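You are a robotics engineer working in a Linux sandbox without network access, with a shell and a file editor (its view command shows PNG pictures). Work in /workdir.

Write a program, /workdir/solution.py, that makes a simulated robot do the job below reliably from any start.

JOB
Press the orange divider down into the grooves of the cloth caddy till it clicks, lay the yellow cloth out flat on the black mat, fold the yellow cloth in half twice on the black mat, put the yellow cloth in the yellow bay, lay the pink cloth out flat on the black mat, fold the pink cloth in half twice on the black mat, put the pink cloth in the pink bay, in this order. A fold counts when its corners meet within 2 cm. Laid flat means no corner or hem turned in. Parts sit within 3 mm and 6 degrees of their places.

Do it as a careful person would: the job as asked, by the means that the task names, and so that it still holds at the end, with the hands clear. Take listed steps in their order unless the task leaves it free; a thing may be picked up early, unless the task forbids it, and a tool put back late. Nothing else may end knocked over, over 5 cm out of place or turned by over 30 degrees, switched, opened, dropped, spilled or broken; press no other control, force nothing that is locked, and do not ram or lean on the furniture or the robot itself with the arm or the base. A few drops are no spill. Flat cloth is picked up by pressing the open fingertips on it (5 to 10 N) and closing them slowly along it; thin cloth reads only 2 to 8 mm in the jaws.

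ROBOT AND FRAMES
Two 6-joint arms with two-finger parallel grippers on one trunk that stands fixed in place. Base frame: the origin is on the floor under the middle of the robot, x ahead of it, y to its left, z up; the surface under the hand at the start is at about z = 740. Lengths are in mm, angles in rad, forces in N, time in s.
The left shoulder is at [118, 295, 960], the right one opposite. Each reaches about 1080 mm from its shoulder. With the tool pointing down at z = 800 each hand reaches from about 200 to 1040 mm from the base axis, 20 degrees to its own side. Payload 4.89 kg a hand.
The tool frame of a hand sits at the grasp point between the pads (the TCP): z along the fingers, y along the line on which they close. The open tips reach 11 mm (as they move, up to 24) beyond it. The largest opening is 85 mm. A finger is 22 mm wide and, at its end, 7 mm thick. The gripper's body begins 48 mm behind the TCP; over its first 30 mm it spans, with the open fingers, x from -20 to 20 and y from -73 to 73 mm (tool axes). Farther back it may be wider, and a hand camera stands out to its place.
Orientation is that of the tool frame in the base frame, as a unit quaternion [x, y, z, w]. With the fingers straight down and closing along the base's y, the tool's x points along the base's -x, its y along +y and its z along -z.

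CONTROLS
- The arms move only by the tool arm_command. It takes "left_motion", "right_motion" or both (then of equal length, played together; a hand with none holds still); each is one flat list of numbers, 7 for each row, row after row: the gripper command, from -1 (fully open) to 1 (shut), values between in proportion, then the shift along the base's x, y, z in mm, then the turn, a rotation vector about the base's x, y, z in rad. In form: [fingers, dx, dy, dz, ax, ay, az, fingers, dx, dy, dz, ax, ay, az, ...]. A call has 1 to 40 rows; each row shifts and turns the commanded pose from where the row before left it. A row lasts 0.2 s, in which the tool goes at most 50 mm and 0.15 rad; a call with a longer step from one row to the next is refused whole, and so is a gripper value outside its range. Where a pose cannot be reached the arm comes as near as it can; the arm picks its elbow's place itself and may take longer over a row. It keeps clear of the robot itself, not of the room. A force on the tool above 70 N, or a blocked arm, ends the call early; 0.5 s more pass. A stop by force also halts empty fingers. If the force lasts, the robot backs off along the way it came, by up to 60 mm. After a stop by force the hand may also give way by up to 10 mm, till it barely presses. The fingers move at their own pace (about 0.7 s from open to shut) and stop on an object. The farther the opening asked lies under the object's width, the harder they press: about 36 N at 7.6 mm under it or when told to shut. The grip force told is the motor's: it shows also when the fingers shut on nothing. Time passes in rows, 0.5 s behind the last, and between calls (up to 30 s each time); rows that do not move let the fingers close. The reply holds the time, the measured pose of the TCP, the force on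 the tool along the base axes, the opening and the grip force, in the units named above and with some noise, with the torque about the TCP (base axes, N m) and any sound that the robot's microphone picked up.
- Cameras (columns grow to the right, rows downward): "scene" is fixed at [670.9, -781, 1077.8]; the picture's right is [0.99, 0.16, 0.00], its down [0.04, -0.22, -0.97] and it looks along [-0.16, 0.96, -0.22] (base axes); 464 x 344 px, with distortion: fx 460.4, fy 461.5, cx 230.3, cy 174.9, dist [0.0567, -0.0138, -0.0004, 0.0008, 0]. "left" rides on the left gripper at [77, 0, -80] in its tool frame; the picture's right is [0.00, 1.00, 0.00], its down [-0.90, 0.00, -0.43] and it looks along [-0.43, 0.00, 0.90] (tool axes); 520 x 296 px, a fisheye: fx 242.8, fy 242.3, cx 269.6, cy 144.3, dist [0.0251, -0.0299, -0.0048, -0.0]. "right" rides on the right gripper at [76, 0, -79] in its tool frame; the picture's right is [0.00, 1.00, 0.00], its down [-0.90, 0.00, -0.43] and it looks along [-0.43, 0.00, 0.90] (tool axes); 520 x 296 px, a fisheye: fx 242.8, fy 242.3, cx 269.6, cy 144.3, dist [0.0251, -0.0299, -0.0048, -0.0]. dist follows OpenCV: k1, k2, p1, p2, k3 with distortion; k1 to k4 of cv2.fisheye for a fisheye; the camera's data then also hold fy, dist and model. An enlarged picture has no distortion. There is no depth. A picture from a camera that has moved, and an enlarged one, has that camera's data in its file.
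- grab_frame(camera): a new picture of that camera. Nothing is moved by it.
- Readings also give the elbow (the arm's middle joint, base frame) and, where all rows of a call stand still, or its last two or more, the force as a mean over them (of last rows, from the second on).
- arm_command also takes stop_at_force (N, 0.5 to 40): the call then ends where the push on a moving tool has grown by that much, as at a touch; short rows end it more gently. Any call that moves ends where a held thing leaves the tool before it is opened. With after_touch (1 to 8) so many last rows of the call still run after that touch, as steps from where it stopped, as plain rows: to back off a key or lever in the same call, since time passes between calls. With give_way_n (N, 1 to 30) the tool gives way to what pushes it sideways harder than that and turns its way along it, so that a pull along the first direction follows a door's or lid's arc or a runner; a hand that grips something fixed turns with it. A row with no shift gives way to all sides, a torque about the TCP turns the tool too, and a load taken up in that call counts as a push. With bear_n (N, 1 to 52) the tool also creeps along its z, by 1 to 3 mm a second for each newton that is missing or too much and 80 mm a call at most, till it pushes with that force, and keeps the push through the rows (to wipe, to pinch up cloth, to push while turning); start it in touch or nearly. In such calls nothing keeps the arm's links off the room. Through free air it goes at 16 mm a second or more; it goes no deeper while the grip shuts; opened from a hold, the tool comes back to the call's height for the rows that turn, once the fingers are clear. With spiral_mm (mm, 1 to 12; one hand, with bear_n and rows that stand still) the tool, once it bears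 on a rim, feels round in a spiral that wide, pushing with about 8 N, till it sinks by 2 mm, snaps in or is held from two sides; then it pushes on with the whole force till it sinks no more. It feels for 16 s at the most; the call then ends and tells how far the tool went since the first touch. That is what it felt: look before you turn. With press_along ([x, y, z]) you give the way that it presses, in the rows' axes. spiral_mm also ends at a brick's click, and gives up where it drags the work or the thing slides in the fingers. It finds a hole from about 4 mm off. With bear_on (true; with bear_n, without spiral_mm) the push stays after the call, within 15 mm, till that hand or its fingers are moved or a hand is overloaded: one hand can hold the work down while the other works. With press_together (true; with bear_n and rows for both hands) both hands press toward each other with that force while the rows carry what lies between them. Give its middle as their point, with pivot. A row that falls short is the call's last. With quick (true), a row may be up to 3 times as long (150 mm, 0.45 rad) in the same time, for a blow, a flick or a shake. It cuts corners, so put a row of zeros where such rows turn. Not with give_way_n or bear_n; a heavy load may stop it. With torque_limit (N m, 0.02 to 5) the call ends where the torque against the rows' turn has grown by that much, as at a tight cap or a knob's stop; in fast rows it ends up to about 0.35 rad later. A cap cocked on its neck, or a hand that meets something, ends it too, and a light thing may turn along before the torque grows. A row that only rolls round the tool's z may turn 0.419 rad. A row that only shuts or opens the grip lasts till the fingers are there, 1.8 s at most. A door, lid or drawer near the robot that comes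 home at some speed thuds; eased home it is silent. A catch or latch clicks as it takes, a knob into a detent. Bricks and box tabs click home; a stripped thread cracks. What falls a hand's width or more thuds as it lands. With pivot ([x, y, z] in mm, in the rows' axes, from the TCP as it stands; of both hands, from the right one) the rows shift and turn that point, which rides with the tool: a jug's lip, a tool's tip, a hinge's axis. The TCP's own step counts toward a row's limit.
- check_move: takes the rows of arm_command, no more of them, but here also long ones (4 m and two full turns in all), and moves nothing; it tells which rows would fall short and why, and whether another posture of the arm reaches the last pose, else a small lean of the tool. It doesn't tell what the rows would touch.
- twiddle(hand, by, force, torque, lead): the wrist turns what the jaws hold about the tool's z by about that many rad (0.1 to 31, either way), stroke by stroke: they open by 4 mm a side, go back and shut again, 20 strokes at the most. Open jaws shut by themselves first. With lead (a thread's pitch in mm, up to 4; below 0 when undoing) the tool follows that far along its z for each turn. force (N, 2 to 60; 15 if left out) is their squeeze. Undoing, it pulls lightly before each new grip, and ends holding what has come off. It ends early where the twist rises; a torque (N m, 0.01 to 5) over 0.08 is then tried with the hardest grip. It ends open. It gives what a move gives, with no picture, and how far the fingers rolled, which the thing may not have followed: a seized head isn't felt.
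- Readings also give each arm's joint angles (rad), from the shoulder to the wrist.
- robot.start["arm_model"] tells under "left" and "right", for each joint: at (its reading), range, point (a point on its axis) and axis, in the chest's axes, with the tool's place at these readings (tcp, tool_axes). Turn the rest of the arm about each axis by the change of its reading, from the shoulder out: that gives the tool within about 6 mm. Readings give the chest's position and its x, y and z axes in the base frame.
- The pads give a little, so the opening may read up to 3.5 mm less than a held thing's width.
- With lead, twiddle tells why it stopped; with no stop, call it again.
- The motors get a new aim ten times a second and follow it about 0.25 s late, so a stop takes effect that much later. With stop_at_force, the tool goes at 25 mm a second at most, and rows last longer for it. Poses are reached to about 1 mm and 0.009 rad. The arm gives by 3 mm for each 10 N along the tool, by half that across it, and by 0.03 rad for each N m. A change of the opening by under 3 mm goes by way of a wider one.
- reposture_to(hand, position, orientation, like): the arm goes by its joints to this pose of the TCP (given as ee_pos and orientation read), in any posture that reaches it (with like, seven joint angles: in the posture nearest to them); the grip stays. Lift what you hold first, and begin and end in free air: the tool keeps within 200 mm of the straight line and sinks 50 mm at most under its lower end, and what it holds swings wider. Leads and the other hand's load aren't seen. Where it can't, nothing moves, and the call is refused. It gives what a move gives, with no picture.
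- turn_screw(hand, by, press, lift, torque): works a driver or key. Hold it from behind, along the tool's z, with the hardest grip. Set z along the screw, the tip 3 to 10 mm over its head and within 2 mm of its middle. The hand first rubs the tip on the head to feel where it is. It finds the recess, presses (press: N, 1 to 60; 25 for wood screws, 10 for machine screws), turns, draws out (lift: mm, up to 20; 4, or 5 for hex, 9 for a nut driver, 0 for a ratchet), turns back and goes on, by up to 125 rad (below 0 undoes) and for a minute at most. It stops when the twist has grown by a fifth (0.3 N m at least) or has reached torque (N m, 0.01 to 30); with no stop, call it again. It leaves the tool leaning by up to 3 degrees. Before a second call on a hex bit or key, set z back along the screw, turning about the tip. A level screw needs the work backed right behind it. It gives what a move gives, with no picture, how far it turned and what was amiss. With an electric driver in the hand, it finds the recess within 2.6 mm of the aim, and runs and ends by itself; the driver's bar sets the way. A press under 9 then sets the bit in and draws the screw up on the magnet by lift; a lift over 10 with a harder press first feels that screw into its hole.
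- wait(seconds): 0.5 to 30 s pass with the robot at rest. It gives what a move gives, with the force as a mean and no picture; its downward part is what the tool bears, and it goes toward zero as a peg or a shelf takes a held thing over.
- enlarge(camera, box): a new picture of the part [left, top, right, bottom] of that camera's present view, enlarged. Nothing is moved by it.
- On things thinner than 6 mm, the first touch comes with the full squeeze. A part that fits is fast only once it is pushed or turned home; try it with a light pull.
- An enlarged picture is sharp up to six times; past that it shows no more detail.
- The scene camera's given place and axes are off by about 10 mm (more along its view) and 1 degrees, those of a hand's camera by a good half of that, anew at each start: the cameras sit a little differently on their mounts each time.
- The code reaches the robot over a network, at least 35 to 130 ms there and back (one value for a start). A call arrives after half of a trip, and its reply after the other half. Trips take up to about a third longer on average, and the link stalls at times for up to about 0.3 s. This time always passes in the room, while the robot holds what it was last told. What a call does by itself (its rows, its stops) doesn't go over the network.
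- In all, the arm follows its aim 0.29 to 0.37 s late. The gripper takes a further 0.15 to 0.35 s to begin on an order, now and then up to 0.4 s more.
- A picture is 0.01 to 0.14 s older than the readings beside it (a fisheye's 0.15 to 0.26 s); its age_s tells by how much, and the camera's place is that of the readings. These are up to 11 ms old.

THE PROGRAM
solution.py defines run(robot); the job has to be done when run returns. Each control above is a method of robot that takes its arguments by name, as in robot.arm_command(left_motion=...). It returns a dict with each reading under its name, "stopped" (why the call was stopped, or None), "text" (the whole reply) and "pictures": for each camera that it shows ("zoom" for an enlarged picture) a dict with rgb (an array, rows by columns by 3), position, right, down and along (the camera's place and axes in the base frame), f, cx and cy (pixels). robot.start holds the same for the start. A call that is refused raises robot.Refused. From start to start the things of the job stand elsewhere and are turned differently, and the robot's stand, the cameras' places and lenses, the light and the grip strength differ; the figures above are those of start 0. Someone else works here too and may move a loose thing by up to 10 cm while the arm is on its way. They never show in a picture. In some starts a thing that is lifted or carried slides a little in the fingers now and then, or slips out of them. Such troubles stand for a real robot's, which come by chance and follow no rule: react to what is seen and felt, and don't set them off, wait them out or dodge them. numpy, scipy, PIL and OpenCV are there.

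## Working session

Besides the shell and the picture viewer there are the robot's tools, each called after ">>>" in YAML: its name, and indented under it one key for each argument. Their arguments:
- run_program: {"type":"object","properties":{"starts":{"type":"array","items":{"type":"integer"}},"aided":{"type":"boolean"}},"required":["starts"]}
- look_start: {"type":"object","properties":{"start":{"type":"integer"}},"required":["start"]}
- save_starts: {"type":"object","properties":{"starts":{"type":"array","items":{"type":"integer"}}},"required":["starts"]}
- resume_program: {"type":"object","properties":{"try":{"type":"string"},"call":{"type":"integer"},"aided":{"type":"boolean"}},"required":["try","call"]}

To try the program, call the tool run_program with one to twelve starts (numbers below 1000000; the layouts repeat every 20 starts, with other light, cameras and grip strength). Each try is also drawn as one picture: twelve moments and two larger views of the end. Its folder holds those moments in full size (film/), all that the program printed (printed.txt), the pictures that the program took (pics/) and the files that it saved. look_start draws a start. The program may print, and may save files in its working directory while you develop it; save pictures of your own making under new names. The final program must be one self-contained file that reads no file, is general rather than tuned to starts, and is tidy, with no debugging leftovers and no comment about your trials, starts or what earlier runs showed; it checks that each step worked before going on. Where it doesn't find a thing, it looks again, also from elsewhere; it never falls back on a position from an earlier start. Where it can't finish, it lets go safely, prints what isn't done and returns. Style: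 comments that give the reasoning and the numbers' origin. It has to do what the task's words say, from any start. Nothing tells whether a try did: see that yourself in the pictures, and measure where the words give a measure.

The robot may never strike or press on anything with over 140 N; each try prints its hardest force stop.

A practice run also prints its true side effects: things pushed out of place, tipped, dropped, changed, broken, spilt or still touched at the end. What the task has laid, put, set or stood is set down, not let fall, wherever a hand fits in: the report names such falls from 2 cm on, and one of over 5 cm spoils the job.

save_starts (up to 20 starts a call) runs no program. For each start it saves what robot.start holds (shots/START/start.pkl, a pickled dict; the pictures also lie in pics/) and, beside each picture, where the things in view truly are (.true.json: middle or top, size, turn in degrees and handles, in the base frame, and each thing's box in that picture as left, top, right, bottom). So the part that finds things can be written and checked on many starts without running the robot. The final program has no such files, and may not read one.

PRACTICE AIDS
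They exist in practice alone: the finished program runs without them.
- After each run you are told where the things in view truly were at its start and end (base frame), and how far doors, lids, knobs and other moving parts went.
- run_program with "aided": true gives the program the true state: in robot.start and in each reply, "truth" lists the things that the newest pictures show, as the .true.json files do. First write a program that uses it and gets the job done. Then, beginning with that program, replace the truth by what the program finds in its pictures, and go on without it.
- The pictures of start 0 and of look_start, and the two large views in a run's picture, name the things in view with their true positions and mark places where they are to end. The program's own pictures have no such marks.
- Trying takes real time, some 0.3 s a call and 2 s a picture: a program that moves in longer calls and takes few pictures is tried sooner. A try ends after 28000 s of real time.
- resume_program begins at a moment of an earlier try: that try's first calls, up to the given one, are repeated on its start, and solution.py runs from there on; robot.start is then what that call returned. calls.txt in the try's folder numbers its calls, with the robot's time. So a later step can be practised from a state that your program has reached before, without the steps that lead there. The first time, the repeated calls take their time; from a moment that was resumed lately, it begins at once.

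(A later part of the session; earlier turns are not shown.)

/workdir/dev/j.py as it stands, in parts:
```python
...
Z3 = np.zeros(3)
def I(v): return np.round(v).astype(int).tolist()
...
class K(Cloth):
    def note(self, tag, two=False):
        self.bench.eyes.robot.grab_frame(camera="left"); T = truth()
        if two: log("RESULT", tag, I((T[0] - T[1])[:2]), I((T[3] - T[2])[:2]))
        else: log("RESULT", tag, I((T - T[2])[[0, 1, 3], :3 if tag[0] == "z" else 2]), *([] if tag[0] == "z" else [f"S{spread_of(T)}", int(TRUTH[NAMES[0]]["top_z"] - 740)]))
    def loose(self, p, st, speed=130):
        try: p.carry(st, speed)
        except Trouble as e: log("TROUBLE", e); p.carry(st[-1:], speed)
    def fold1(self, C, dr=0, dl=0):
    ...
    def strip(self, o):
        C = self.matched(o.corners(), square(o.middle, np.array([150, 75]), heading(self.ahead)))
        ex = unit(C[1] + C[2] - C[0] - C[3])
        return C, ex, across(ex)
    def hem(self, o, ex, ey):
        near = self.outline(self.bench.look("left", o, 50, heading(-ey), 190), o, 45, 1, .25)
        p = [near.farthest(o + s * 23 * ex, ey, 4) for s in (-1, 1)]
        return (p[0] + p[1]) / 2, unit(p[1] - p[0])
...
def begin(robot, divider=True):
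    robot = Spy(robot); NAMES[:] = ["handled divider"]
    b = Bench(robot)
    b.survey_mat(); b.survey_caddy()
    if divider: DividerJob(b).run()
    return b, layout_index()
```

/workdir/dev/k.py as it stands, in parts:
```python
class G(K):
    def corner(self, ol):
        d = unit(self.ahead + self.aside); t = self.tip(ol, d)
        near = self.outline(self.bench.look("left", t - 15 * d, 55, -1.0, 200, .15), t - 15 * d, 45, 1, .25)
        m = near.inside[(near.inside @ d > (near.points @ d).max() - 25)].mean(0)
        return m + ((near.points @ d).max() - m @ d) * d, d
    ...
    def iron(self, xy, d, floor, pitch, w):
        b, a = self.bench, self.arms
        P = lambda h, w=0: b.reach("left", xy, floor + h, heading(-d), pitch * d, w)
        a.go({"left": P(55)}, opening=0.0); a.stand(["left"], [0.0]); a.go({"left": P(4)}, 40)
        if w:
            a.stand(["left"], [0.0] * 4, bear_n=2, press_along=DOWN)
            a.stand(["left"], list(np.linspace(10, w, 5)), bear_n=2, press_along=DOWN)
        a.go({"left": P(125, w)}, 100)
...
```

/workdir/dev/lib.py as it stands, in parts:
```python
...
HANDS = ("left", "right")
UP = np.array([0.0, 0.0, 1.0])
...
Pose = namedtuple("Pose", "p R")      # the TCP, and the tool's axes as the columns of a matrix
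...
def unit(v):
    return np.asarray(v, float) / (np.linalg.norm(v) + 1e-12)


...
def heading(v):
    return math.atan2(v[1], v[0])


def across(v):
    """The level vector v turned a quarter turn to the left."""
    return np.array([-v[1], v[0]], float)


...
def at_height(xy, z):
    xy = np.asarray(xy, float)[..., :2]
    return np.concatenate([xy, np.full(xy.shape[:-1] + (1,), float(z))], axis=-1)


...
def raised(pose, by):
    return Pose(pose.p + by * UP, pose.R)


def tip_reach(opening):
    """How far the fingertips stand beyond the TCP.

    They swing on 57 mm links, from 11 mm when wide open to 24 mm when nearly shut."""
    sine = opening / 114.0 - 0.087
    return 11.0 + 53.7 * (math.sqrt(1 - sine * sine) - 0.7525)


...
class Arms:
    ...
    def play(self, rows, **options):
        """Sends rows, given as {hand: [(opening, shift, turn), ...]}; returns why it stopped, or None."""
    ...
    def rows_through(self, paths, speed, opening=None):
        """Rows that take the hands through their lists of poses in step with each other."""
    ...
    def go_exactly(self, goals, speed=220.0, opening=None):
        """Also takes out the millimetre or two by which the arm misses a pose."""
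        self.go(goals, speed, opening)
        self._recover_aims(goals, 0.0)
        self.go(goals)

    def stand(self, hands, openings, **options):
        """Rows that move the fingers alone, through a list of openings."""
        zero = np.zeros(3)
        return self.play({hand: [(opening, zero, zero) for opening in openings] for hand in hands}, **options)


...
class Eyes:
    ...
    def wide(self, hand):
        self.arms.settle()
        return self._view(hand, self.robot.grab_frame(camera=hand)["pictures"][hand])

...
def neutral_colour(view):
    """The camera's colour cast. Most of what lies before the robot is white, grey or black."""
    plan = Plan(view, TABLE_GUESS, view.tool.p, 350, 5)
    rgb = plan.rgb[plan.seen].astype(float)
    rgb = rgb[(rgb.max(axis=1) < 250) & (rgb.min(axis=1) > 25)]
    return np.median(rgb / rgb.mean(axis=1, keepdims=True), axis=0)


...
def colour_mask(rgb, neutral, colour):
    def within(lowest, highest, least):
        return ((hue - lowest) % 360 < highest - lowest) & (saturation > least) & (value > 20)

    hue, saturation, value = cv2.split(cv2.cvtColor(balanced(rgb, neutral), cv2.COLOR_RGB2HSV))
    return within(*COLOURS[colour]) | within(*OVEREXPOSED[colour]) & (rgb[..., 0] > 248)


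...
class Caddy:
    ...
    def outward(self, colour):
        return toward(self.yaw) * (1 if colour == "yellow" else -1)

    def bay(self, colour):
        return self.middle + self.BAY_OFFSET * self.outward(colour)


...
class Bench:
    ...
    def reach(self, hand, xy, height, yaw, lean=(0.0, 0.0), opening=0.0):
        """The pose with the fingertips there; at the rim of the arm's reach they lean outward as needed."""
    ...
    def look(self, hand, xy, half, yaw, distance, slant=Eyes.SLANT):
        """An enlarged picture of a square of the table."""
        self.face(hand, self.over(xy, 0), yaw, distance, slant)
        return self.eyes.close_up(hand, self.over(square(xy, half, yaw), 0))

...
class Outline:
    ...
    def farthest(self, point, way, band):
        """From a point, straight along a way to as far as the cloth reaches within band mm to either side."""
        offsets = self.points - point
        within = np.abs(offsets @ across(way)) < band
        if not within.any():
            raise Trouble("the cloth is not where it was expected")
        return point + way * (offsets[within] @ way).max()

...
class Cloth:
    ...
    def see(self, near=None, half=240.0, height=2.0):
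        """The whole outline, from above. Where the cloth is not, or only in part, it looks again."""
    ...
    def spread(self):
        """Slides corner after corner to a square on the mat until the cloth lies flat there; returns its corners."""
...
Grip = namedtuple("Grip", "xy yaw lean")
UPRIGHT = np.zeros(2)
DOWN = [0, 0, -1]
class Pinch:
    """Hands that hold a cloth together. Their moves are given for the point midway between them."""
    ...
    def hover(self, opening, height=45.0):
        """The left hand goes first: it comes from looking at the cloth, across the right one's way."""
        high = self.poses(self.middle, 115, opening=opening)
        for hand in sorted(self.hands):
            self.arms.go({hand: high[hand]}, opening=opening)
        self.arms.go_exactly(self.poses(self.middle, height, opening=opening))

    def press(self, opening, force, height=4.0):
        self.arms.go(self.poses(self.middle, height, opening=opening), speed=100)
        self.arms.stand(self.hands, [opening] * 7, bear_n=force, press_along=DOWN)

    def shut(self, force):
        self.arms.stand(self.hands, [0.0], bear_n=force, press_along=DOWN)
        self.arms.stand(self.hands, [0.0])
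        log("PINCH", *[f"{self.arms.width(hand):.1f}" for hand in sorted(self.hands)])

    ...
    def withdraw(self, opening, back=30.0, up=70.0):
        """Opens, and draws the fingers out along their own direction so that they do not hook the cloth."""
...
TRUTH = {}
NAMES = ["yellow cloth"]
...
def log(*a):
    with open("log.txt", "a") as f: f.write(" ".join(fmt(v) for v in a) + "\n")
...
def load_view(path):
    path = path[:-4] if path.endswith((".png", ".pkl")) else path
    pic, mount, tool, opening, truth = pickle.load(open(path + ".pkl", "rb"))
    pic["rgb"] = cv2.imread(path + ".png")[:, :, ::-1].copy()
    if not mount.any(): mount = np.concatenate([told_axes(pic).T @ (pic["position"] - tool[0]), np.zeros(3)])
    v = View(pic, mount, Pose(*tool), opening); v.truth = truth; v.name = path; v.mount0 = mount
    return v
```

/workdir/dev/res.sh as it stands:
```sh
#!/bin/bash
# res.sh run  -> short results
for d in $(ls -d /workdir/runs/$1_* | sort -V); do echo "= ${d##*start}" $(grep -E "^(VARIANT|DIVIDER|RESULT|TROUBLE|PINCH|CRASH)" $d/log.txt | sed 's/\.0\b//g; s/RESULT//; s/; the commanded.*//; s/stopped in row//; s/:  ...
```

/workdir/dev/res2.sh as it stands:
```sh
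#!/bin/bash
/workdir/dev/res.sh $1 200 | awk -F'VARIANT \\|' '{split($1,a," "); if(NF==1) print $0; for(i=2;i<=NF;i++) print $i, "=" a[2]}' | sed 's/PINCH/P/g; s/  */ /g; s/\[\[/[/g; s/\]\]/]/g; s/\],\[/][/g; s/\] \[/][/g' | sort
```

```bash
cd /workdir/dev; for r in 020 023 024 025; do echo $r; ./res2.sh $r | grep -v "^ E" | sed -E 's/flat [0-9]* //; s/P [0-9.]+ [0-9.]+ f1/f1/; s/ z \[[^ ]*//g; s/(f2 [^ ]* [^ ]*).* (=[0-9]*)/\1/' | cut -c1-130; done
```

```text
020
 p A0 B0 C1 P 2.9 2.9 hang [26,32,22,23] f1 [-2,8][0,1] 13 P 4.2 3.6 f2 [-9,18][-5,9][-7,8] 20
 p A0 B1 C1 P 2.7 2.9 hang [26,34,21,23] f1 [-3,6][1,1] 13 P 3.3 3.4 f2 [-15,18][-5,5][-3,2] 23
 p A2 B2 C2 P 2.9 2.3 hang [26,30,20,22] f1 [-1,10][0,3] 13 P 3.4 3.6 f2 [-16,23][-4,7][-6,5] 28
 p A2 B3 C2 P 2.8 2.7 hang [28,35,21,23] f1 [-3,8][-1,2] 13 P 2.9 4.9 f2 [-10,16][-4,6][-5,5] 18
 p A3 B0 C2 P 2.4 2.5 hang [27,32,22,24] f1 [-1,10][-1,2] 13 P 3.4 3.6 f2 [-8,18][-4,4][-6,5] 19
 p A3 B0 C2 P 2.9 3.2 hang [26,33,22,24] f1 [-3,7][-1,2] 13 P 3.6 4.7 f2 [-7,15][-3,6][-5,6] 16
 p A3 B1 C2 P 2.4 2.1 hang [29,36,21,24] f1 [-3,8][-2,1] 13 P 4.9 5.3 f2 [-13,20][-6,9][-3,4] 23
 p A3 B3 C2 P 2.5 2 hang [28,34,21,23] f1 [-1,9][-2,1] 14 P 4.7 3.5 f2 [-7,17][-2,6][-4,6] 18
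 p A3 B3 C2 P 2.6 2.7 hang [27,34,21,23] f1 [-2,8][-2,3] 13 P 3.8 4.9 f2 [-13,20][-2,3][-9,8] 23
 p A3 B3 C2 P 2.8 2.6 hang [28,33,20,21] f1 [-3,5][-2,2] 14 P 3.6 3.5 f2 [-11,13][-5,5][-4,3] 17
 p A5 B1 C0 P 3.6 2.7 hang [28,34,21,23] f1 [-4,8][-3,4] 13 P 4.3 3.3 f2 [-17,23][-6,9][-5,8] 28
 y A0 B2 C0 P 2 2.4 hang [28,34,23,23] f1 [-10,10][-7,8] 17 P 2.2 3.2 f2 [-64,85][-8,24][-52,61] 106
 y A0 B3 C0 P 2.6 2.5 hang [26,30,23,23] f1 [-8,10][-4,6] 15 P 4.1 4.8 f2 [-10,17][0,-10][-12,9] 28
 y A2 B0 C1 P 3 3.3 hang [29,32,21,22] f1 [-8,7][-4,4] 13 P 4.4 4.7 f2 [-8,16][1,-2][-10,11] 20
 y A2 B1 C1 P 2.8 2.6 hang [29,34,22,23] f1 [-9,9][-6,3] 13 P 3.6 3.3 f2 [-30,51][4,9][-38,42] 59
 y A3 B1 C1 P 2.5 2.5 hang [29,33,23,24] f1 [-10,5][-7,4] 13 P 3.7 3.1 f2 [-14,6][-19,-5][-11,8] 19
 y A3 B1 C1 P 2.7 3.2 hang [28,31,22,22] f1 [-9,7][-4,1] 12 P 4 4.7 f2 [-17,20][-8,12][-4,2] 26
 y A3 B1 C1 P 2.8 2.8 hang [29,33,22,23] f1 [-9,7][-5,3] 13 P 3.1 4.3 f2 [-17,23][-2,10][-13,4] 28
 y A3 B2 C1 P 1.9 2.6 hang [27,31,23,24] f1 [-10,6][-7,7] 13 P 1.2 2.4 f2 [-17,-14][0,-22][-43,75] 106
 y A3 B2 C1 P 2.4 2.4 hang [29,31,22,22] f1 [-10,6][-7,5] 13 P 4.8 4.8 f2 [-13,28][-3,8][-4,0] 30
 y A3 B2 C1 P 3 3 hang [28,31,23,23] f1 [-10,6][-7,4] 12 P 2.8 2.4 f2 [-9,8][-4,-7][-3,5] 15
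 y A3 B3 C1 P 2.9 2.7 hang [28,31,24,25] f1 [-8,7][-6,2] 13 P 4.5 4.1 f2 [-7,18][-1,6][-4,1] 19
 y A5 B3 C2 P 2.7 2.7 hang [28,32,23,23] f1 [-9,8][-6,4] 16 P 3.7 4.4 f2 [-12,20][-9,4][-10,3] 23
023
 R0 p A0 C1 f1 [-2,8][-1,1] P 4.6 3.2 f2 [-8,21][-1,8][-5,8] S22
 R0 p A1 C0 f1 [-2,8][-2,1] P 4.1 4.9 f2 [-6,15][-1,7][-5,5] S16
 R0 y A0 C0 f1 [-9,6][-5,5] P 3.3 7.4 f2 [-56,184][-91,63][-53,155] S192
 R0 y A1 C1 f1 [-10,6][-9,4] P 3.6 6.7 f2 [-64,140][-78,-6][-66,133] S153
 R1 p A0 C0 f1 [-3,7][-1,3] P 5.5 3.3 f2 [-8,13][0,3][-7,10] S15
 R1 p A1 C1 f1 [-2,8][-1,2] P 3.9 3.2 f2 [-8,19][-4,10][-4,8] S20
 R1 y A0 C1 f1 [-14,7][-9,8] P 2.2 4.2 f2 [-64,83][-20,-1][-27,54] S104
 R1 y A1 C0 f1 [-7,7][-6,4] P 3.2 6.7 f2 [-10,18][1,6][-5,7] S20
 R2 p A0 C1 f1 [-3,7][-3,2] P 3.6 4.5 f2 [-7,-6][-1,-16][-4,5] S21
 R2 p A1 C0 f1 [-1,7][-1,1] P 4.2 4.5 f2 [-16,10][-4,-17][-13,20] S38
 R2 y A0 C0 f1 [-8,7][-4,4] P 3.4 7.2 f2 [-20,27][-20,15][-10,13] S33
 R2 y A1 C1 f1 [-9,7][-5,4] P 3.9 2.8 f2 [-46,159][-6,-31][-41,132] S194
024
 V0 p F0 98 f1 [-300,-5][-302,-8] P 3.3 hem -7 P 1.5 f2 [56,-153][31,-97][1,-15] S162
 V0 p F0 98 f1 [-301,9][-301,7] P 3.3 hem -12 P 0.1 f2 [-48,-79][6,-35][-73,-44] S92
 V0 p F1 97 f1 [-7,7][-5,3] P 3.3 hem -17 P 4.1 f2 [-27,42][-15,16][-22,36] S49
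 V0 y F0 98 f1 [-6,11][-1,4] P 3.9 hem -4 P 3.7 f2 [-13,13][-2,1][-11,9] S18
 V0 y F0 97 f1 [302,5][299,0] P 3.6 hem -14 P 3.5 f2 [32,8][-2,4][30,-8] S34
 V0 y F1 98 f1 [299,34][300,19] P 2.5 hem -16 P 2.7 f2 [-14,35][-44,-37][1,15] S78
 V1 p F0 98 f1 [-301,-12][-302,-13] P 4.9 hem -15 P 0.3 TROUBLE 3 (left hand) lost f2 [-18,-5][15,-102][-21,32] S138
 V1 y F0 CRASH Trouble('the yellow cloth will not lie flat') =109
 V1 y F0 97 f1 [-7,6][-2,5] P 5.1 hem -15 P 3.7 f2 [-56,41][-38,19][-17,11] S69
 V1 y F1 TROUBLE not there 100 f1 [-9,5][-6,4] P 3.2 CRASH ValueError('zero-size array to reduction operation maximum which has no
 V2 p F0 98 f1 [-302,-7][-302,-8] P 2.6 hem -22 P 2.1 f2 [-9,-140][38,-159][-6,11] S175
 V2 p F1 97 f1 [-7,5][-4,3] P 3.5 CRASH ValueError('zero-size array to reduction operation maximum which has no identity') =106
 V2 y F0 CRASH Trouble('the yellow cloth will not lie flat') =110
 V2 y F0 97 f1 [302,9][300,3] P 6.5 hem -24 P 3.7 f2 [-33,48][-21,0][-29,32] S58
 V2 y F1 97 f1 [302,12][300,8] P 3.8 hem -20 P 3.5 f2 [-12,82][-34,-17][2,64] S101
 V3 p F1 98 f1 [-8,5][-5,4] P 3.6 hem -21 P 4.1 f2 [-14,15][-8,-3][-19,8] S20
 V3 y F0 CRASH Trouble('the yellow cloth will not lie flat') =123
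 V3 y F0 CRASH Trouble('the yellow cloth will not lie flat') =131
 V3 y F1 98 f1 [302,6][300,0] P 5.2 hem -15 P 3.8 f2 [-4,45][-16,-10][9,22] S56
025
 dd V0 p F0 f1 [-2,5][-2,0] P 6.2 5 f2 [-10,27][-3,18][-1,-6] S34
 dd V0 y F0 f1 [-6,6][-5,1] P 5.3 5 MISS f1 [-4,4][-5,-8] P 4.7 7.5 f2 [-9,21][-1,7][-2,-4] S26
 dd V1 y F1 f1 [-3,6][-2,0] P 3.6 3.9 f2 [-13,16][-2,5][-7,-4] S21
 dd V3 p F1 f1 [-12,5][-4,4] P 5.6 4.9 MISS f1 [-9,10][-5,4] P 4 5.2 f2 [-16,24][-2,2][-9,9] S28
 dd V3 y F1 f1 [-2,9][-1,1] P 3.5 3.2 f2 [-8,5][-1,-8][-3,1] S14
 dx V0 p F1 f1 [-9,4][-2,2] P 3.9 2.1 f2 [-9,10][-6,4][-7,0] S13
 dx V0 y F1 f1 [-3,8][-3,1] P 4.5 4.3 f2 [-8,24][-3,13][-4,-3] S27
 dx V1 p F0 f1 [-2,7][-1,1] P 3.8 2.1 f2 [-11,10][-4,0][-9,-1] S15
 dx V1 y F0 f1 [-9,4][-4,2] P 4.3 2.4 f2 [-10,7][-1,-2][-7,-3] S12
 dx V3 p F0 f1 [-1,8][-1,2] P 3.3 3.9 f2 [-11,18][-2,6][-4,4] S21
 dx V3 y F0 f1 [-7,6][-5,2] P 3.4 3.9 f2 [-7,16][-1,5][0,1] S17
 xx V0 p F0 f1 [-3,6][-2,1] P 3.8 4.5 f2 [-12,31][-4,23][-4,-7] S39
 xx V0 y F0 f1 [-11,6][-4,3] P 2.6 2.9 MISS f1 [-6,11][-22,14] P 3.7 2.5 f2 [-10,9][-3,-9][-22,12] S28
 xx V1 p F1 f1 [-9,6][-4,2] P 5.4 2.6 f2 [-10,6][-3,-5][-10,-5] S13
 xx V1 y F1 f1 [-2,8][0,2] P 4 2.1 f2 [-11,7][-2,1][-6,-5] S13
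 xx V2 p F0 f1 [-2,8][0,1] P 3.7 4.1 f2 [-7,11][-3,0][-2,4] S13
 xx V2 y F0 f1 [-11,4][-5,3] P 2.7 2.3 MISS f1 [-8,7][-5,0] P 3.1 2 f2 [-13,12][-4,-7][-9,1] S21
 xx V3 p F1 f1 [-10,5][-4,2] P 4.4 4.1 f2 [-3,7][-3,-4][-6,1] S11
 xx V3 y F1 f1 [-2,7][-1,1] P 3.8 3.5 f2 [-7,1][-1,-8][-5,2] S11
= 147 CRASH Trouble('the cloth caddy is nowhere to be seen')
= 148 CRASH Trouble('too little of the outline is in sight')
```

```bash
cd /workdir/dev; for r in 020 023; do echo $r; ./res2.sh $r | grep -v "^ E" | sed -E 's/flat.* f2/f2/' | grep -vE "\] S?[0-9]{3} .*P" | cut -c1-150; done; sed -n 45,56p e14.py | cut -c1-200
```

```text
020
 p A0 B0 C1 P 2.9 2.9 hang [26,32,22,23] f1 [-2,8][0,1] 13 P 4.2 3.6 z [32,30,30,39] f2 [-9,18][-5,9][-7,8] 20 16 P 10.1 4.4 z [67,36,41,83] bay [-56,
 p A0 B1 C1 P 2.7 2.9 hang [26,34,21,23] f1 [-3,6][1,1] 13 P 3.3 3.4 z [35,33,32,39] f2 [-15,18][-5,5][-3,2] 23 18 P 5.6 6.2 z [67,69,68,81] bay [-5,4
 p A2 B2 C2 P 2.9 2.3 hang [26,30,20,22] f1 [-1,10][0,3] 13 P 3.4 3.6 z [31,28,29,36] f2 [-16,23][-4,7][-6,5] 28 18 P 0 4.1 z [23,26,34,39] bay [-64,1
 p A2 B3 C2 P 2.8 2.7 hang [28,35,21,23] f1 [-3,8][-1,2] 13 P 2.9 4.9 z [32,29,29,39] f2 [-10,16][-4,6][-5,5] 18 15 P 3.3 3.8 z [57,54,55,62] bay [-11
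 p A3 B0 C2 P 2.4 2.5 hang [27,32,22,24] f1 [-1,10][-1,2] 13 P 3.4 3.6 z [36,31,30,39] f2 [-8,18][-4,4][-6,5] 19 20 P 3.3 3.9 z [56,52,56,62] bay [-9,
 p A3 B0 C2 P 2.9 3.2 hang [26,33,22,24] f1 [-3,7][-1,2] 13 P 3.6 4.7 z [29,27,28,37] f2 [-7,15][-3,6][-5,6] 16 18 P 4.6 3.2 z [55,52,56,83] bay [-23,
 p A3 B1 C2 P 2.4 2.1 hang [29,36,21,24] f1 [-3,8][-2,1] 13 P 4.9 5.3 z [30,26,27,37] f2 [-13,20][-6,9][-3,4] 23 16 P 4.9 4.1 z [63,64,63,73] bay [-7,
 p A3 B3 C2 P 2.5 2 hang [28,34,21,23] f1 [-1,9][-2,1] 14 P 4.7 3.5 z [31,28,28,37] f2 [-7,17][-2,6][-4,6] 18 16 P 2.9 3.7 z [57,53,56,62] bay [-7,21]
 p A3 B3 C2 P 2.6 2.7 hang [27,34,21,23] f1 [-2,8][-2,3] 13 P 3.8 4.9 z [33,26,28,39] f2 [-13,20][-2,3][-9,8] 23 24 P 0 3.6 z [23,25,33,37] bay [-67,2
 p A3 B3 C2 P 2.8 2.6 hang [28,33,20,21] f1 [-3,5][-2,2] 14 P 3.6 3.5 z [33,31,32,41] f2 [-11,13][-5,5][-4,3] 17 17 P 4.3 3.9 z [64,63,64,73] bay [-9,
 p A5 B1 C0 P 3.6 2.7 hang [28,34,21,23] f1 [-4,8][-3,4] 13 P 4.3 3.3 z [32,25,27,35] f2 [-17,23][-6,9][-5,8] 28 30 P 4.8 4.4 z [66,61,62,72] bay [-15
 y A0 B3 C0 P 2.6 2.5 hang [26,30,23,23] f1 [-8,10][-4,6] 15 P 4.1 4.8 z [36,30,32,45] f2 [-10,17][0,-10][-12,9] 28 26 P 4.7 3.7 z [66,67,67,88] bay [
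 y A2 B0 C1 P 3 3.3 hang [29,32,21,22] f1 [-8,7][-4,4] 13 P 4.4 4.7 z [30,26,29,40] f2 [-8,16][1,-2][-10,11] 20 26 P 5.3 7.6 z [66,63,71,92] bay [-13,
 y A2 B1 C1 P 2.8 2.6 hang [29,34,22,23] f1 [-9,9][-6,3] 13 P 3.6 3.3 z [30,12,15,36] f2 [-30,51][4,9][-38,42] 59 29 P 2.4 3.7 z [61,35,42,94] bay [-3
 y A3 B1 C1 P 2.5 2.5 hang [29,33,23,24] f1 [-10,5][-7,4] 13 P 3.7 3.1 z [39,42,37,53] f2 [-14,6][-19,-5][-11,8] 19 26 P 4.1 4 z [66,81,78,95] bay [-1
 y A3 B1 C1 P 2.7 3.2 hang [28,31,22,22] f1 [-9,7][-4,1] 12 P 4 4.7 z [34,31,31,43] f2 [-17,20][-8,12][-4,2] 26 20 P 9.8 3.9 z [67,66,66,89] bay [-11,
 y A3 B1 C1 P 2.8 2.8 hang [29,33,22,23] f1 [-9,7][-5,3] 13 P 3.1 4.3 z [29,25,31,52] f2 [-17,23][-2,10][-13,4] 28 27 P 3.3 3.9 z [67,62,69,88] bay [-
 y A3 B2 C1 P 1.9 2.6 hang [27,31,23,24] f1 [-10,6][-7,7] 13 P 1.2 2.4 z [3,1,1,7] f2 [-17,-14][0,-22][-43,75] 106 35 CRASH ValueError('zero-size arra
 y A3 B2 C1 P 2.4 2.4 hang [29,31,22,22] f1 [-10,6][-7,5] 13 P 4.8 4.8 z [32,27,28,36] f2 [-13,28][-3,8][-4,0] 30 20 P 7.9 4.5 z [64,64,64,122] bay [-
 y A3 B2 C1 P 3 3 hang [28,31,23,23] f1 [-10,6][-7,4] 12 P 2.8 2.4 z [28,26,30,35] f2 [-9,8][-4,-7][-3,5] 15 27 P 4.4 5.6 z [68,71,71,87] bay [-8,2][-
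 y A3 B3 C1 P 2.9 2.7 hang [28,31,24,25] f1 [-8,7][-6,2] 13 P 4.5 4.1 z [30,28,28,36] f2 [-7,18][-1,6][-4,1] 19 18 P 10.7 4.4 z [65,48,51,82] bay [-28
 y A5 B3 C2 P 2.7 2.7 hang [28,32,23,23] f1 [-9,8][-6,4] 16 P 3.7 4.4 z [28,26,28,39] f2 [-12,20][-9,4][-10,3] 23 21 P 3.6 3.6 z [54,37,41,59] bay [-3
023
 R0 p A0 C1 P 2.9 2.9 f1 [-2,8][-1,1] P 4.6 3.2 z [-20,20,3][-13,12,-1][1,8,9] f2 [-8,21][-1,8][-5,8] S22 29 P 4.6 4.8 z [-17,24,-6][-12,13,-8][1,17,1
 R0 p A1 C0 P 2.7 2.7 f1 [-2,8][-2,1] P 4.1 4.9 z [-27,13,4][-22,9,2][1,-4,8] f2 [-6,15][-1,7][-5,5] S16 29 P 3.6 3.7 z [-15,25,-4][-11,12,-6][4,4,4] 
 R1 p A0 C0 P 2.8 2.3 f1 [-3,7][-1,3] P 5.5 3.3 z [-17,21,2][-11,12,-1][3,6,8] f2 [-8,13][0,3][-7,10] S15 22 P 6 4.8 z [-26,15,2][-17,9,2][13,18,28] b
 R1 p A1 C1 P 2.2 1.9 f1 [-2,8][-1,2] P 3.9 3.2 z [-17,23,2][-8,15,-1][1,6,8] f2 [-8,19][-4,10][-4,8] S20 22 P 3.7 2.3 z [-14,26,3][-9,15,1][4,2,7] ba
 R1 y A1 C0 P 2.7 2.5 f1 [-7,7][-6,4] P 3.2 6.7 z [-16,19,-1][0,13,-3][6,7,7] f2 [-10,18][1,6][-5,7] S20 28 P 3.8 2.8 z [-15,5,-2][-7,5,-4][4,16,19] b
 R2 p A0 C1 P 2.4 1.7 f1 [-3,7][-3,2] P 3.6 4.5 z [-28,15,0][-24,9,-1][3,2,6] f2 [-7,-6][-1,-16][-4,5] S21 33 P 5.1 3.8 z [-10,-1,2][-3,-8,-2][8,-7,9]
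 R2 p A1 C0 P 2.6 3.5 f1 [-1,7][-1,1] P 4.2 4.5 z [-20,33,11][-16,13,-3][10,20,16] f2 [-16,10][-4,-17][-13,20] S38 34 P 2.9 4.4 z [-31,74,31][-44,-5,-
 R2 y A0 C0 P 3.1 3 f1 [-8,7][-4,4] P 3.4 7.2 z [-32,37,19][-20,29,28][13,14,14] f2 [-20,27][-20,15][-10,13] S33 26 P 4.7 4.1 z [-8,34,-3][3,28,7][11,
        if force: f.press(HANDS, 44, force)
        b.eyes.close_up("left", at_height(square(G2["left"].xy, 36), 740))
        f.shut(HANDS, force)
        m = (G2["left"].xy + G2["right"].xy) / 2
        y = m[1] - (pts[:, 1].max() + pts[:, 1].min()) / 2
        log("packet", np.ptp(pts, axis=0), pts[:, 0].min() - m[0], y)
        f.carry(G2, [(m[0] + 45, m[1], 80), (m[0] + 100, m[1], 200)])
        b.eyes.wide("left"); log("RESULT z", I(f.truth()[:, 2]))
        X = [828, 632][n] - 60
        f.carry(G2, [(X + 110, y, 205), (X + 135, y, 150)])
        f.carry(G2, [(X + 105, y, 110), (X + 35, y, 44), (X, y, 16)], 70)
        f.release(HANDS, 24)
```

```bash
cd /workdir/dev; for r in 020 023; do echo $r; ./res2.sh $r | grep -v "^ E" | sed -E 's/ P [0-9.]+ [0-9.]+ (hang|f1).* f2/ f2/; s/A[0-9] (B[0-9] )?//' | grep -vE "\] S?[0-9]{3} .*P" | sort -k2,2 | cut -c1-130; done
```

```text
020
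 p C0 f2 [-17,23][-6,9][-5,8] 28 30 P 4.8 4.4 z [66,61,62,72] bay [-15,24][-5,11][-7,8] 28 24 =40
 y C0 f2 [-10,17][0,-10][-12,9] 28 26 P 4.7 3.7 z [66,67,67,88] bay [-12,9][-8,-7][-19,10] 21 29 =47
 p C1 f2 [-15,18][-5,5][-3,2] 23 18 P 5.6 6.2 z [67,69,68,81] bay [-5,4][-4,2][-5,4] 6 20 =47
 p C1 f2 [-9,18][-5,9][-7,8] 20 16 P 10.1 4.4 z [67,36,41,83] bay [-56,79][-24,18][-44,79] 96 48 =51
 y C1 f2 [-13,28][-3,8][-4,0] 30 20 P 7.9 4.5 z [64,64,64,122] bay [-26,31][-7,18][-43,22] 48 44 =45
 y C1 f2 [-14,6][-19,-5][-11,8] 19 26 P 4.1 4 z [66,81,78,95] bay [-14,10][-17,-15][-19,11] 26 41 =50
 y C1 f2 [-17,-14][0,-22][-43,75] 106 35 CRASH ValueError('zero-size array to reduction operation minimum which has no identity') 
 y C1 f2 [-17,20][-8,12][-4,2] 26 20 P 9.8 3.9 z [67,66,66,89] bay [-11,13][-7,4][-17,16] 23 34 =42
 y C1 f2 [-17,23][-2,10][-13,4] 28 27 P 3.3 3.9 z [67,62,69,88] bay [-16,16][-2,8][-20,8] 22 34 =44
 y C1 f2 [-30,51][4,9][-38,42] 59 29 P 2.4 3.7 z [61,35,42,94] bay [-32,64][-33,8][-26,61] 71 40 =46
 y C1 f2 [-7,18][-1,6][-4,1] 19 18 P 10.7 4.4 z [65,48,51,82] bay [-28,59][-40,13][-28,49] 65 40 =41
 y C1 f2 [-8,16][1,-2][-10,11] 20 26 P 5.3 7.6 z [66,63,71,92] bay [-13,9][-1,-7][-24,17] 33 44 =49
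 y C1 f2 [-9,8][-4,-7][-3,5] 15 27 P 4.4 5.6 z [68,71,71,87] bay [-8,2][-5,-11][-15,21] 33 33 =48
 p C2 f2 [-10,16][-4,6][-5,5] 18 15 P 3.3 3.8 z [57,54,55,62] bay [-11,18][-3,8][-6,7] 21 27 =46
 p C2 f2 [-11,13][-5,5][-4,3] 17 17 P 4.3 3.9 z [64,63,64,73] bay [-9,11][-3,9][-3,2] 14 19 =42
 p C2 f2 [-13,20][-2,3][-9,8] 23 24 P 0 3.6 z [23,25,33,37] bay [-67,24][-26,8][-8,18] 71 59 =44
 p C2 f2 [-13,20][-6,9][-3,4] 23 16 P 4.9 4.1 z [63,64,63,73] bay [-7,16][-5,9][-4,4] 17 19 =41
 p C2 f2 [-16,23][-4,7][-6,5] 28 18 P 0 4.1 z [23,26,34,39] bay [-64,16][-25,5][-2,19] 65 51 =49
 p C2 f2 [-7,15][-3,6][-5,6] 16 18 P 4.6 3.2 z [55,52,56,83] bay [-23,16][-16,5][-12,17] 28 29 =48
 p C2 f2 [-7,17][-2,6][-4,6] 18 16 P 2.9 3.7 z [57,53,56,62] bay [-7,21][-2,11][-2,4] 22 27 =50
 p C2 f2 [-8,18][-4,4][-6,5] 19 20 P 3.3 3.9 z [56,52,56,62] bay [-9,23][-3,12][-5,4] 24 24 =45
 y C2 f2 [-12,20][-9,4][-10,3] 23 21 P 3.6 3.6 z [54,37,41,59] bay [-36,63][0,10][1,36] 72 64 =40
023
 R0 p C0 f2 [-6,15][-1,7][-5,5] S16 29 P 3.6 3.7 z [-15,25,-4][-11,12,-6][4,4,4] bay [-14,24][-1,14][1,1] S27 31 =83
 R0 p C1 f2 [-8,21][-1,8][-5,8] S22 29 P 4.6 4.8 z [-17,24,-6][-12,13,-8][1,17,17] bay [-8,24][0,13][-12,14] S25 32 =80
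 R1 p C0 f2 [-8,13][0,3][-7,10] S15 22 P 6 4.8 z [-26,15,2][-17,9,2][13,18,28] bay [-8,15][-3,7][-28,19] S33 33 =81
 R1 p C1 f2 [-8,19][-4,10][-4,8] S20 22 P 3.7 2.3 z [-14,26,3][-9,15,1][4,2,7] bay [-1,42][4,35][4,-3] S45 37 =84
 R2 p C0 f2 [-16,10][-4,-17][-13,20] S38 34 P 2.9 4.4 z [-31,74,31][-44,-5,-5][-30,74,35] bay [-21,100][-38,-9][15,77] S110 58 =85
 R2 p C1 f2 [-7,-6][-1,-16][-4,5] S21 33 P 5.1 3.8 z [-10,-1,2][-3,-8,-2][8,-7,9] bay [-8,-1][0,-8][-2,-7] S10 27 =82
 R1 y C0 f2 [-10,18][1,6][-5,7] S20 28 P 3.8 2.8 z [-15,5,-2][-7,5,-4][4,16,19] bay [-11,3][-1,-2][12,14] S25 45 =84
 R2 y C0 f2 [-20,27][-20,15][-10,13] S33 26 P 4.7 4.1 z [-8,34,-3][3,28,7][11,24,15] bay [-7,30][-7,26][16,13] S30 28 =82
```

```bash
cd /workdir/dev; grep -h "def finish" -A22 g.py | cut -c1-200; grep -h "def retreat" -A6 g.py h.py | cut -c1-200
```

```text
    def finish(self, grips, way, end, mode, val, w, h=9):
        """way: unit direction of laying; end: final middle"""
        a = self.arms
        back = val if mode in ("back", "backh") else 0.0
        P = lambda d, hh, k: (*(end - d * way), hh, *(-k * back * way))
        self.carry(grips, [P(148, 110, .3), P(48, 26, 1), P(0, h, 1)], 100)
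        a.stand(HANDS, [w])
        mid = np.mean([g.xy for g in grips.values()], axis=0)
        if mode == "back": a.go({k: Pose(a.aim[k].p - 30 * a.aim[k].R[:, 2], a.aim[k].R) for k in HANDS}, 60)
        if mode == "backh": a.go({k: Pose(a.aim[k].p + at_height(35 * way, 0), a.aim[k].R) for k in HANDS}, 60)
        if mode == "wipe":
            ps = [self.poses(grips, val, w, end - mid + d * way) for d in (0, w / 2 + 25)]
            a.follow({k: [p[k] for p in ps] for k in HANDS}, 40)
        if mode == "drag":
            a.go(self.poses(grips, 5, w, end - mid), 40)
            self.press(HANDS, w, 3)
            a.play({k: [(w, at_height(way * val / 3, 0), Z3)] * 3 + [(w, Z3, Z3)] * 2 for k in HANDS}, bear_n=3, press_along=[0, 0, -1])
        a.go({k: raised(a.aim[k], 70) for k in HANDS}, 100)
    def top(self): return int(TRUTH[NAMES[0]]["top_z"] - 740)
    def fold1(self, mode, val, w):
        C = self.quad(self.points((698, 298), 200, 480))
        near, far = C[:2].mean(0), C[2:].mean(0); ex = unit(far - near)
        g = {"right": Grip(near + 17 * ex, heading(ex), np.zeros(2)), "left": Grip(far - 15 * ex, heading(ex), np.zeros(2))}
    def retreat(self, w, d=30):
        a = self.arms
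        a.stand(HANDS, [w]); a.go({k: Pose(a.aim[k].p - d * a.aim[k].R[:, 2], a.aim[k].R) for k in HANDS}, 60)
        a.go({k: raised(a.aim[k], 70) for k in HANDS}, 100)
    def ridge2(self, pts, backs):
        f = self
        C = f.quad(pts); ex = unit(C[2] + C[3] - C[0] - C[1]); ey = across(ex)
```

```bash
cd /workdir/dev; cat > l.py <<'EOF'
class M(G):
    def fold2(self, ol, backs):
        a = self.arms
        C, ex, ey = self.strip(ol)
        c, o = ol.farthest((C[0] + C[1]) / 2, -ey, 25), ol.farthest((C[2] + C[3]) / 2, ey, 25)
        o, hx = self.hem(o, ex, ey); hy = across(hx)
        p = Pinch(self.bench, {"left": Grip(o - 9.2 * hy, heading(-hy), -.5 * hy), "right": Grip(c + 13 * ey, heading(ey), .1 * ey)})
        p.hover(40, 30); p.press(40, 7); p.shut(7); m = p.middle
        P = lambda d, h, k=0: (m + d * ex, h, {hh: k * bk * ex for hh, bk in zip(HANDS, backs)})
        self.loose(p, [P(0, 80), P(32, 165), P(97, 165)]); self.note("z")
        self.loose(p, [P(30, 110, .3), P(-70, 26, 1), P(-118, 10, 1)], 100)
        p.withdraw(26)
        ol = self.see(m - 60 * ex, 130, 4); self.note("f2")
        return ol
    def push(self, ol, overlap):
        b, a, ex, ey = self.bench, self.arms, self.ahead, self.aside
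        P = ol.points; near = P[P @ ex > (P @ ex).max() - 35]
        A, B = (near @ ey).min(), (near @ ey).max()
        x = (P[P @ ey > B - 5] @ ex).max() - 13
        go = B - A - 151
        if go < 3: return ol
        q = x * ex + (B + 7 - overlap) * ey
        a.go({"left": b.reach("left", q, 50, 0.0)}, opening=0.0); a.stand(["left"], [0.0]); a.go_exactly({"left": b.reach("left", q, 3, 0.0)}, 100)
        a.stand(["left"], [0.0] * 5, bear_n=6)
        a.play(a.rows_through({"left": [Pose(a.aim["left"].p - at_height((go - min(overlap, 3)) * ey, 0), a.aim["left"].R)]}, 25), bear_n=6)
        a.go({"left": raised(a.aim["left"], 90)})
        ol = self.see(ol.middle, 130, 4); self.note(f"p{go:.0f}")
        return ol
    def bay2(self, ol, mode):
        b, a, cad, L = self.bench, self.arms, self.bench.caddy, ["left"]
        t, d = self.corner(ol)
        s, turn_, length = [(22, math.pi, 179), (48, math.pi, 153), (16 + 42.5, -Q, 111)][mode]
        p = Pinch(b, {"left": Grip(t - s * d, heading(d) + turn_, UPRIGHT)}); m = p.middle
        p.hover(85); p.press(85, 9, 4); p.shut(9)
        self.loose(p, [(m - .06 * length * d, .3 * length), (m - .25 * length * d, .7 * length), (m - .6 * length * d, length + 20), (m - .7 * length * d, length + 80)])
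        self.note("z")
        c = cad.bay(self.colour); e = unit(self.aside + cad.outward(self.colour))
        q = Pinch(b, {"left": Grip(c, heading(e) + turn_, UPRIGHT)})
        x0 = [-62, -68, -85][mode]; x1 = [88, 62, 12][mode]
        self.loose(q, [(c + 220 * self.aside, length + 80), (c, length + 80), (c + x0 * e, length + 30), (c + x0 * e, length)])
        b.eyes.wide("left")
        X = lambda f: c + (x0 + f * (x1 - x0)) * e
        if mode < 2:
            self.loose(q, [(X(.25), .8 * length), (X(.6), .5 * length), (X(.87), .22 * length), (X(1), 8)], 80)
        else:
            ln = lambda f: {"left": f * .4 * e}
            self.loose(q, [(X(.45), .72 * length, ln(.5)), (X(1.1), 32, ln(1))], 80)
            self.loose(q, [(X(.9), 10, ln(1)), (X(.9), 9)], 50)
        if mode == 0:
            q.withdraw(34, 35, 30); self.iron(c + (x1 + s - 24) * e, e, 4, 0, 0)
        else:
            a.stand(L, [0.0] * 5, bear_n=3, press_along=DOWN)
            w = [0, 70, 85][mode]; ws = np.linspace(12, w, 6); prev = [0.0, *ws[:-1]]; step = at_height([0, 0, 48][mode] * e / 6, 0)
            a.play({"left": [r for x, y in zip(ws, prev) for r in [(x, Z3, Z3), (x, step + (tip_reach(x) - tip_reach(y)) * UP, Z3)]] + [(w, Z3, Z3)] * 2}, bear_n=3, press_along=DOWN)
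            a.go({"left": raised(a.aim["left"], 130)})
        b.look("left", c, 110, -.5, 300, .05); self.note("bay"); log("RESULT", I(np.array(TRUTH["cloth caddy"]["centre"][:2]) - [730, 0]))
        b.look("left", c + 85 * e, 55, -.5, 200, .05)
EOF
cat > e24.py <<'EOF'
def run(robot):
    b, k = begin(robot)
    for n, colour in enumerate(("yellow", "pink")):
        NAMES[:] = [colour + " cloth"]
        mode = k % 3; F = k // 3 % 2; P = k // 6
        log("VARIANT |", f"K{mode} F{F} P{P}", colour[0])
        f = M(b, colour)
        ol = f.fold2(f.fold1(f.spread()), [(.7, .7), (.7, .1)][F])
        f.bay2(f.push(ol, [-4, 7][P]), mode)
EOF
python3 - <<'EOF'
from lib import *
import glob
for s in ('031_start180','028_start147'):
    L=open(f'/workdir/runs/{s}/log.txt').read().split('\n')
    print([l[:90] for l in L if l.startswith('fit_divider')][:1])
    n=neutral_colour(load_view(glob.glob(f'/workdir/runs/{s}/v/002_r.pkl')[0])); print(n)
    out=[]
    for k in (14,15):
        v=load_view(glob.glob(f'/workdir/runs/{s}/v/{k:03d}_*.pkl')[0])
        m=colour_mask(v.rgb,n,'orange'); im=v.rgb.copy(); im[m^ndimage.binary_erosion(m,iterations=2)]=(0,0,255); out.append(cv2.resize(im,(400,400)))
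    cv2.imwrite(f'/tmp/{s}.png',np.hstack(out)[:,:,::-1])
cv2.imwrite('m.png',np.hstack([cv2.imread(f'/tmp/{s}.png') for s in ('031_start180','028_start147')]))
EOF
```

```text
['fit_divider [619.9, -181.3, 0.1] 6.54']
[1.06980273 1.02424242 0.90447761]
['fit_divider [600.4, -193.6, 0.3] 14.99']
[1.08       1.01908397 0.89776952]
```

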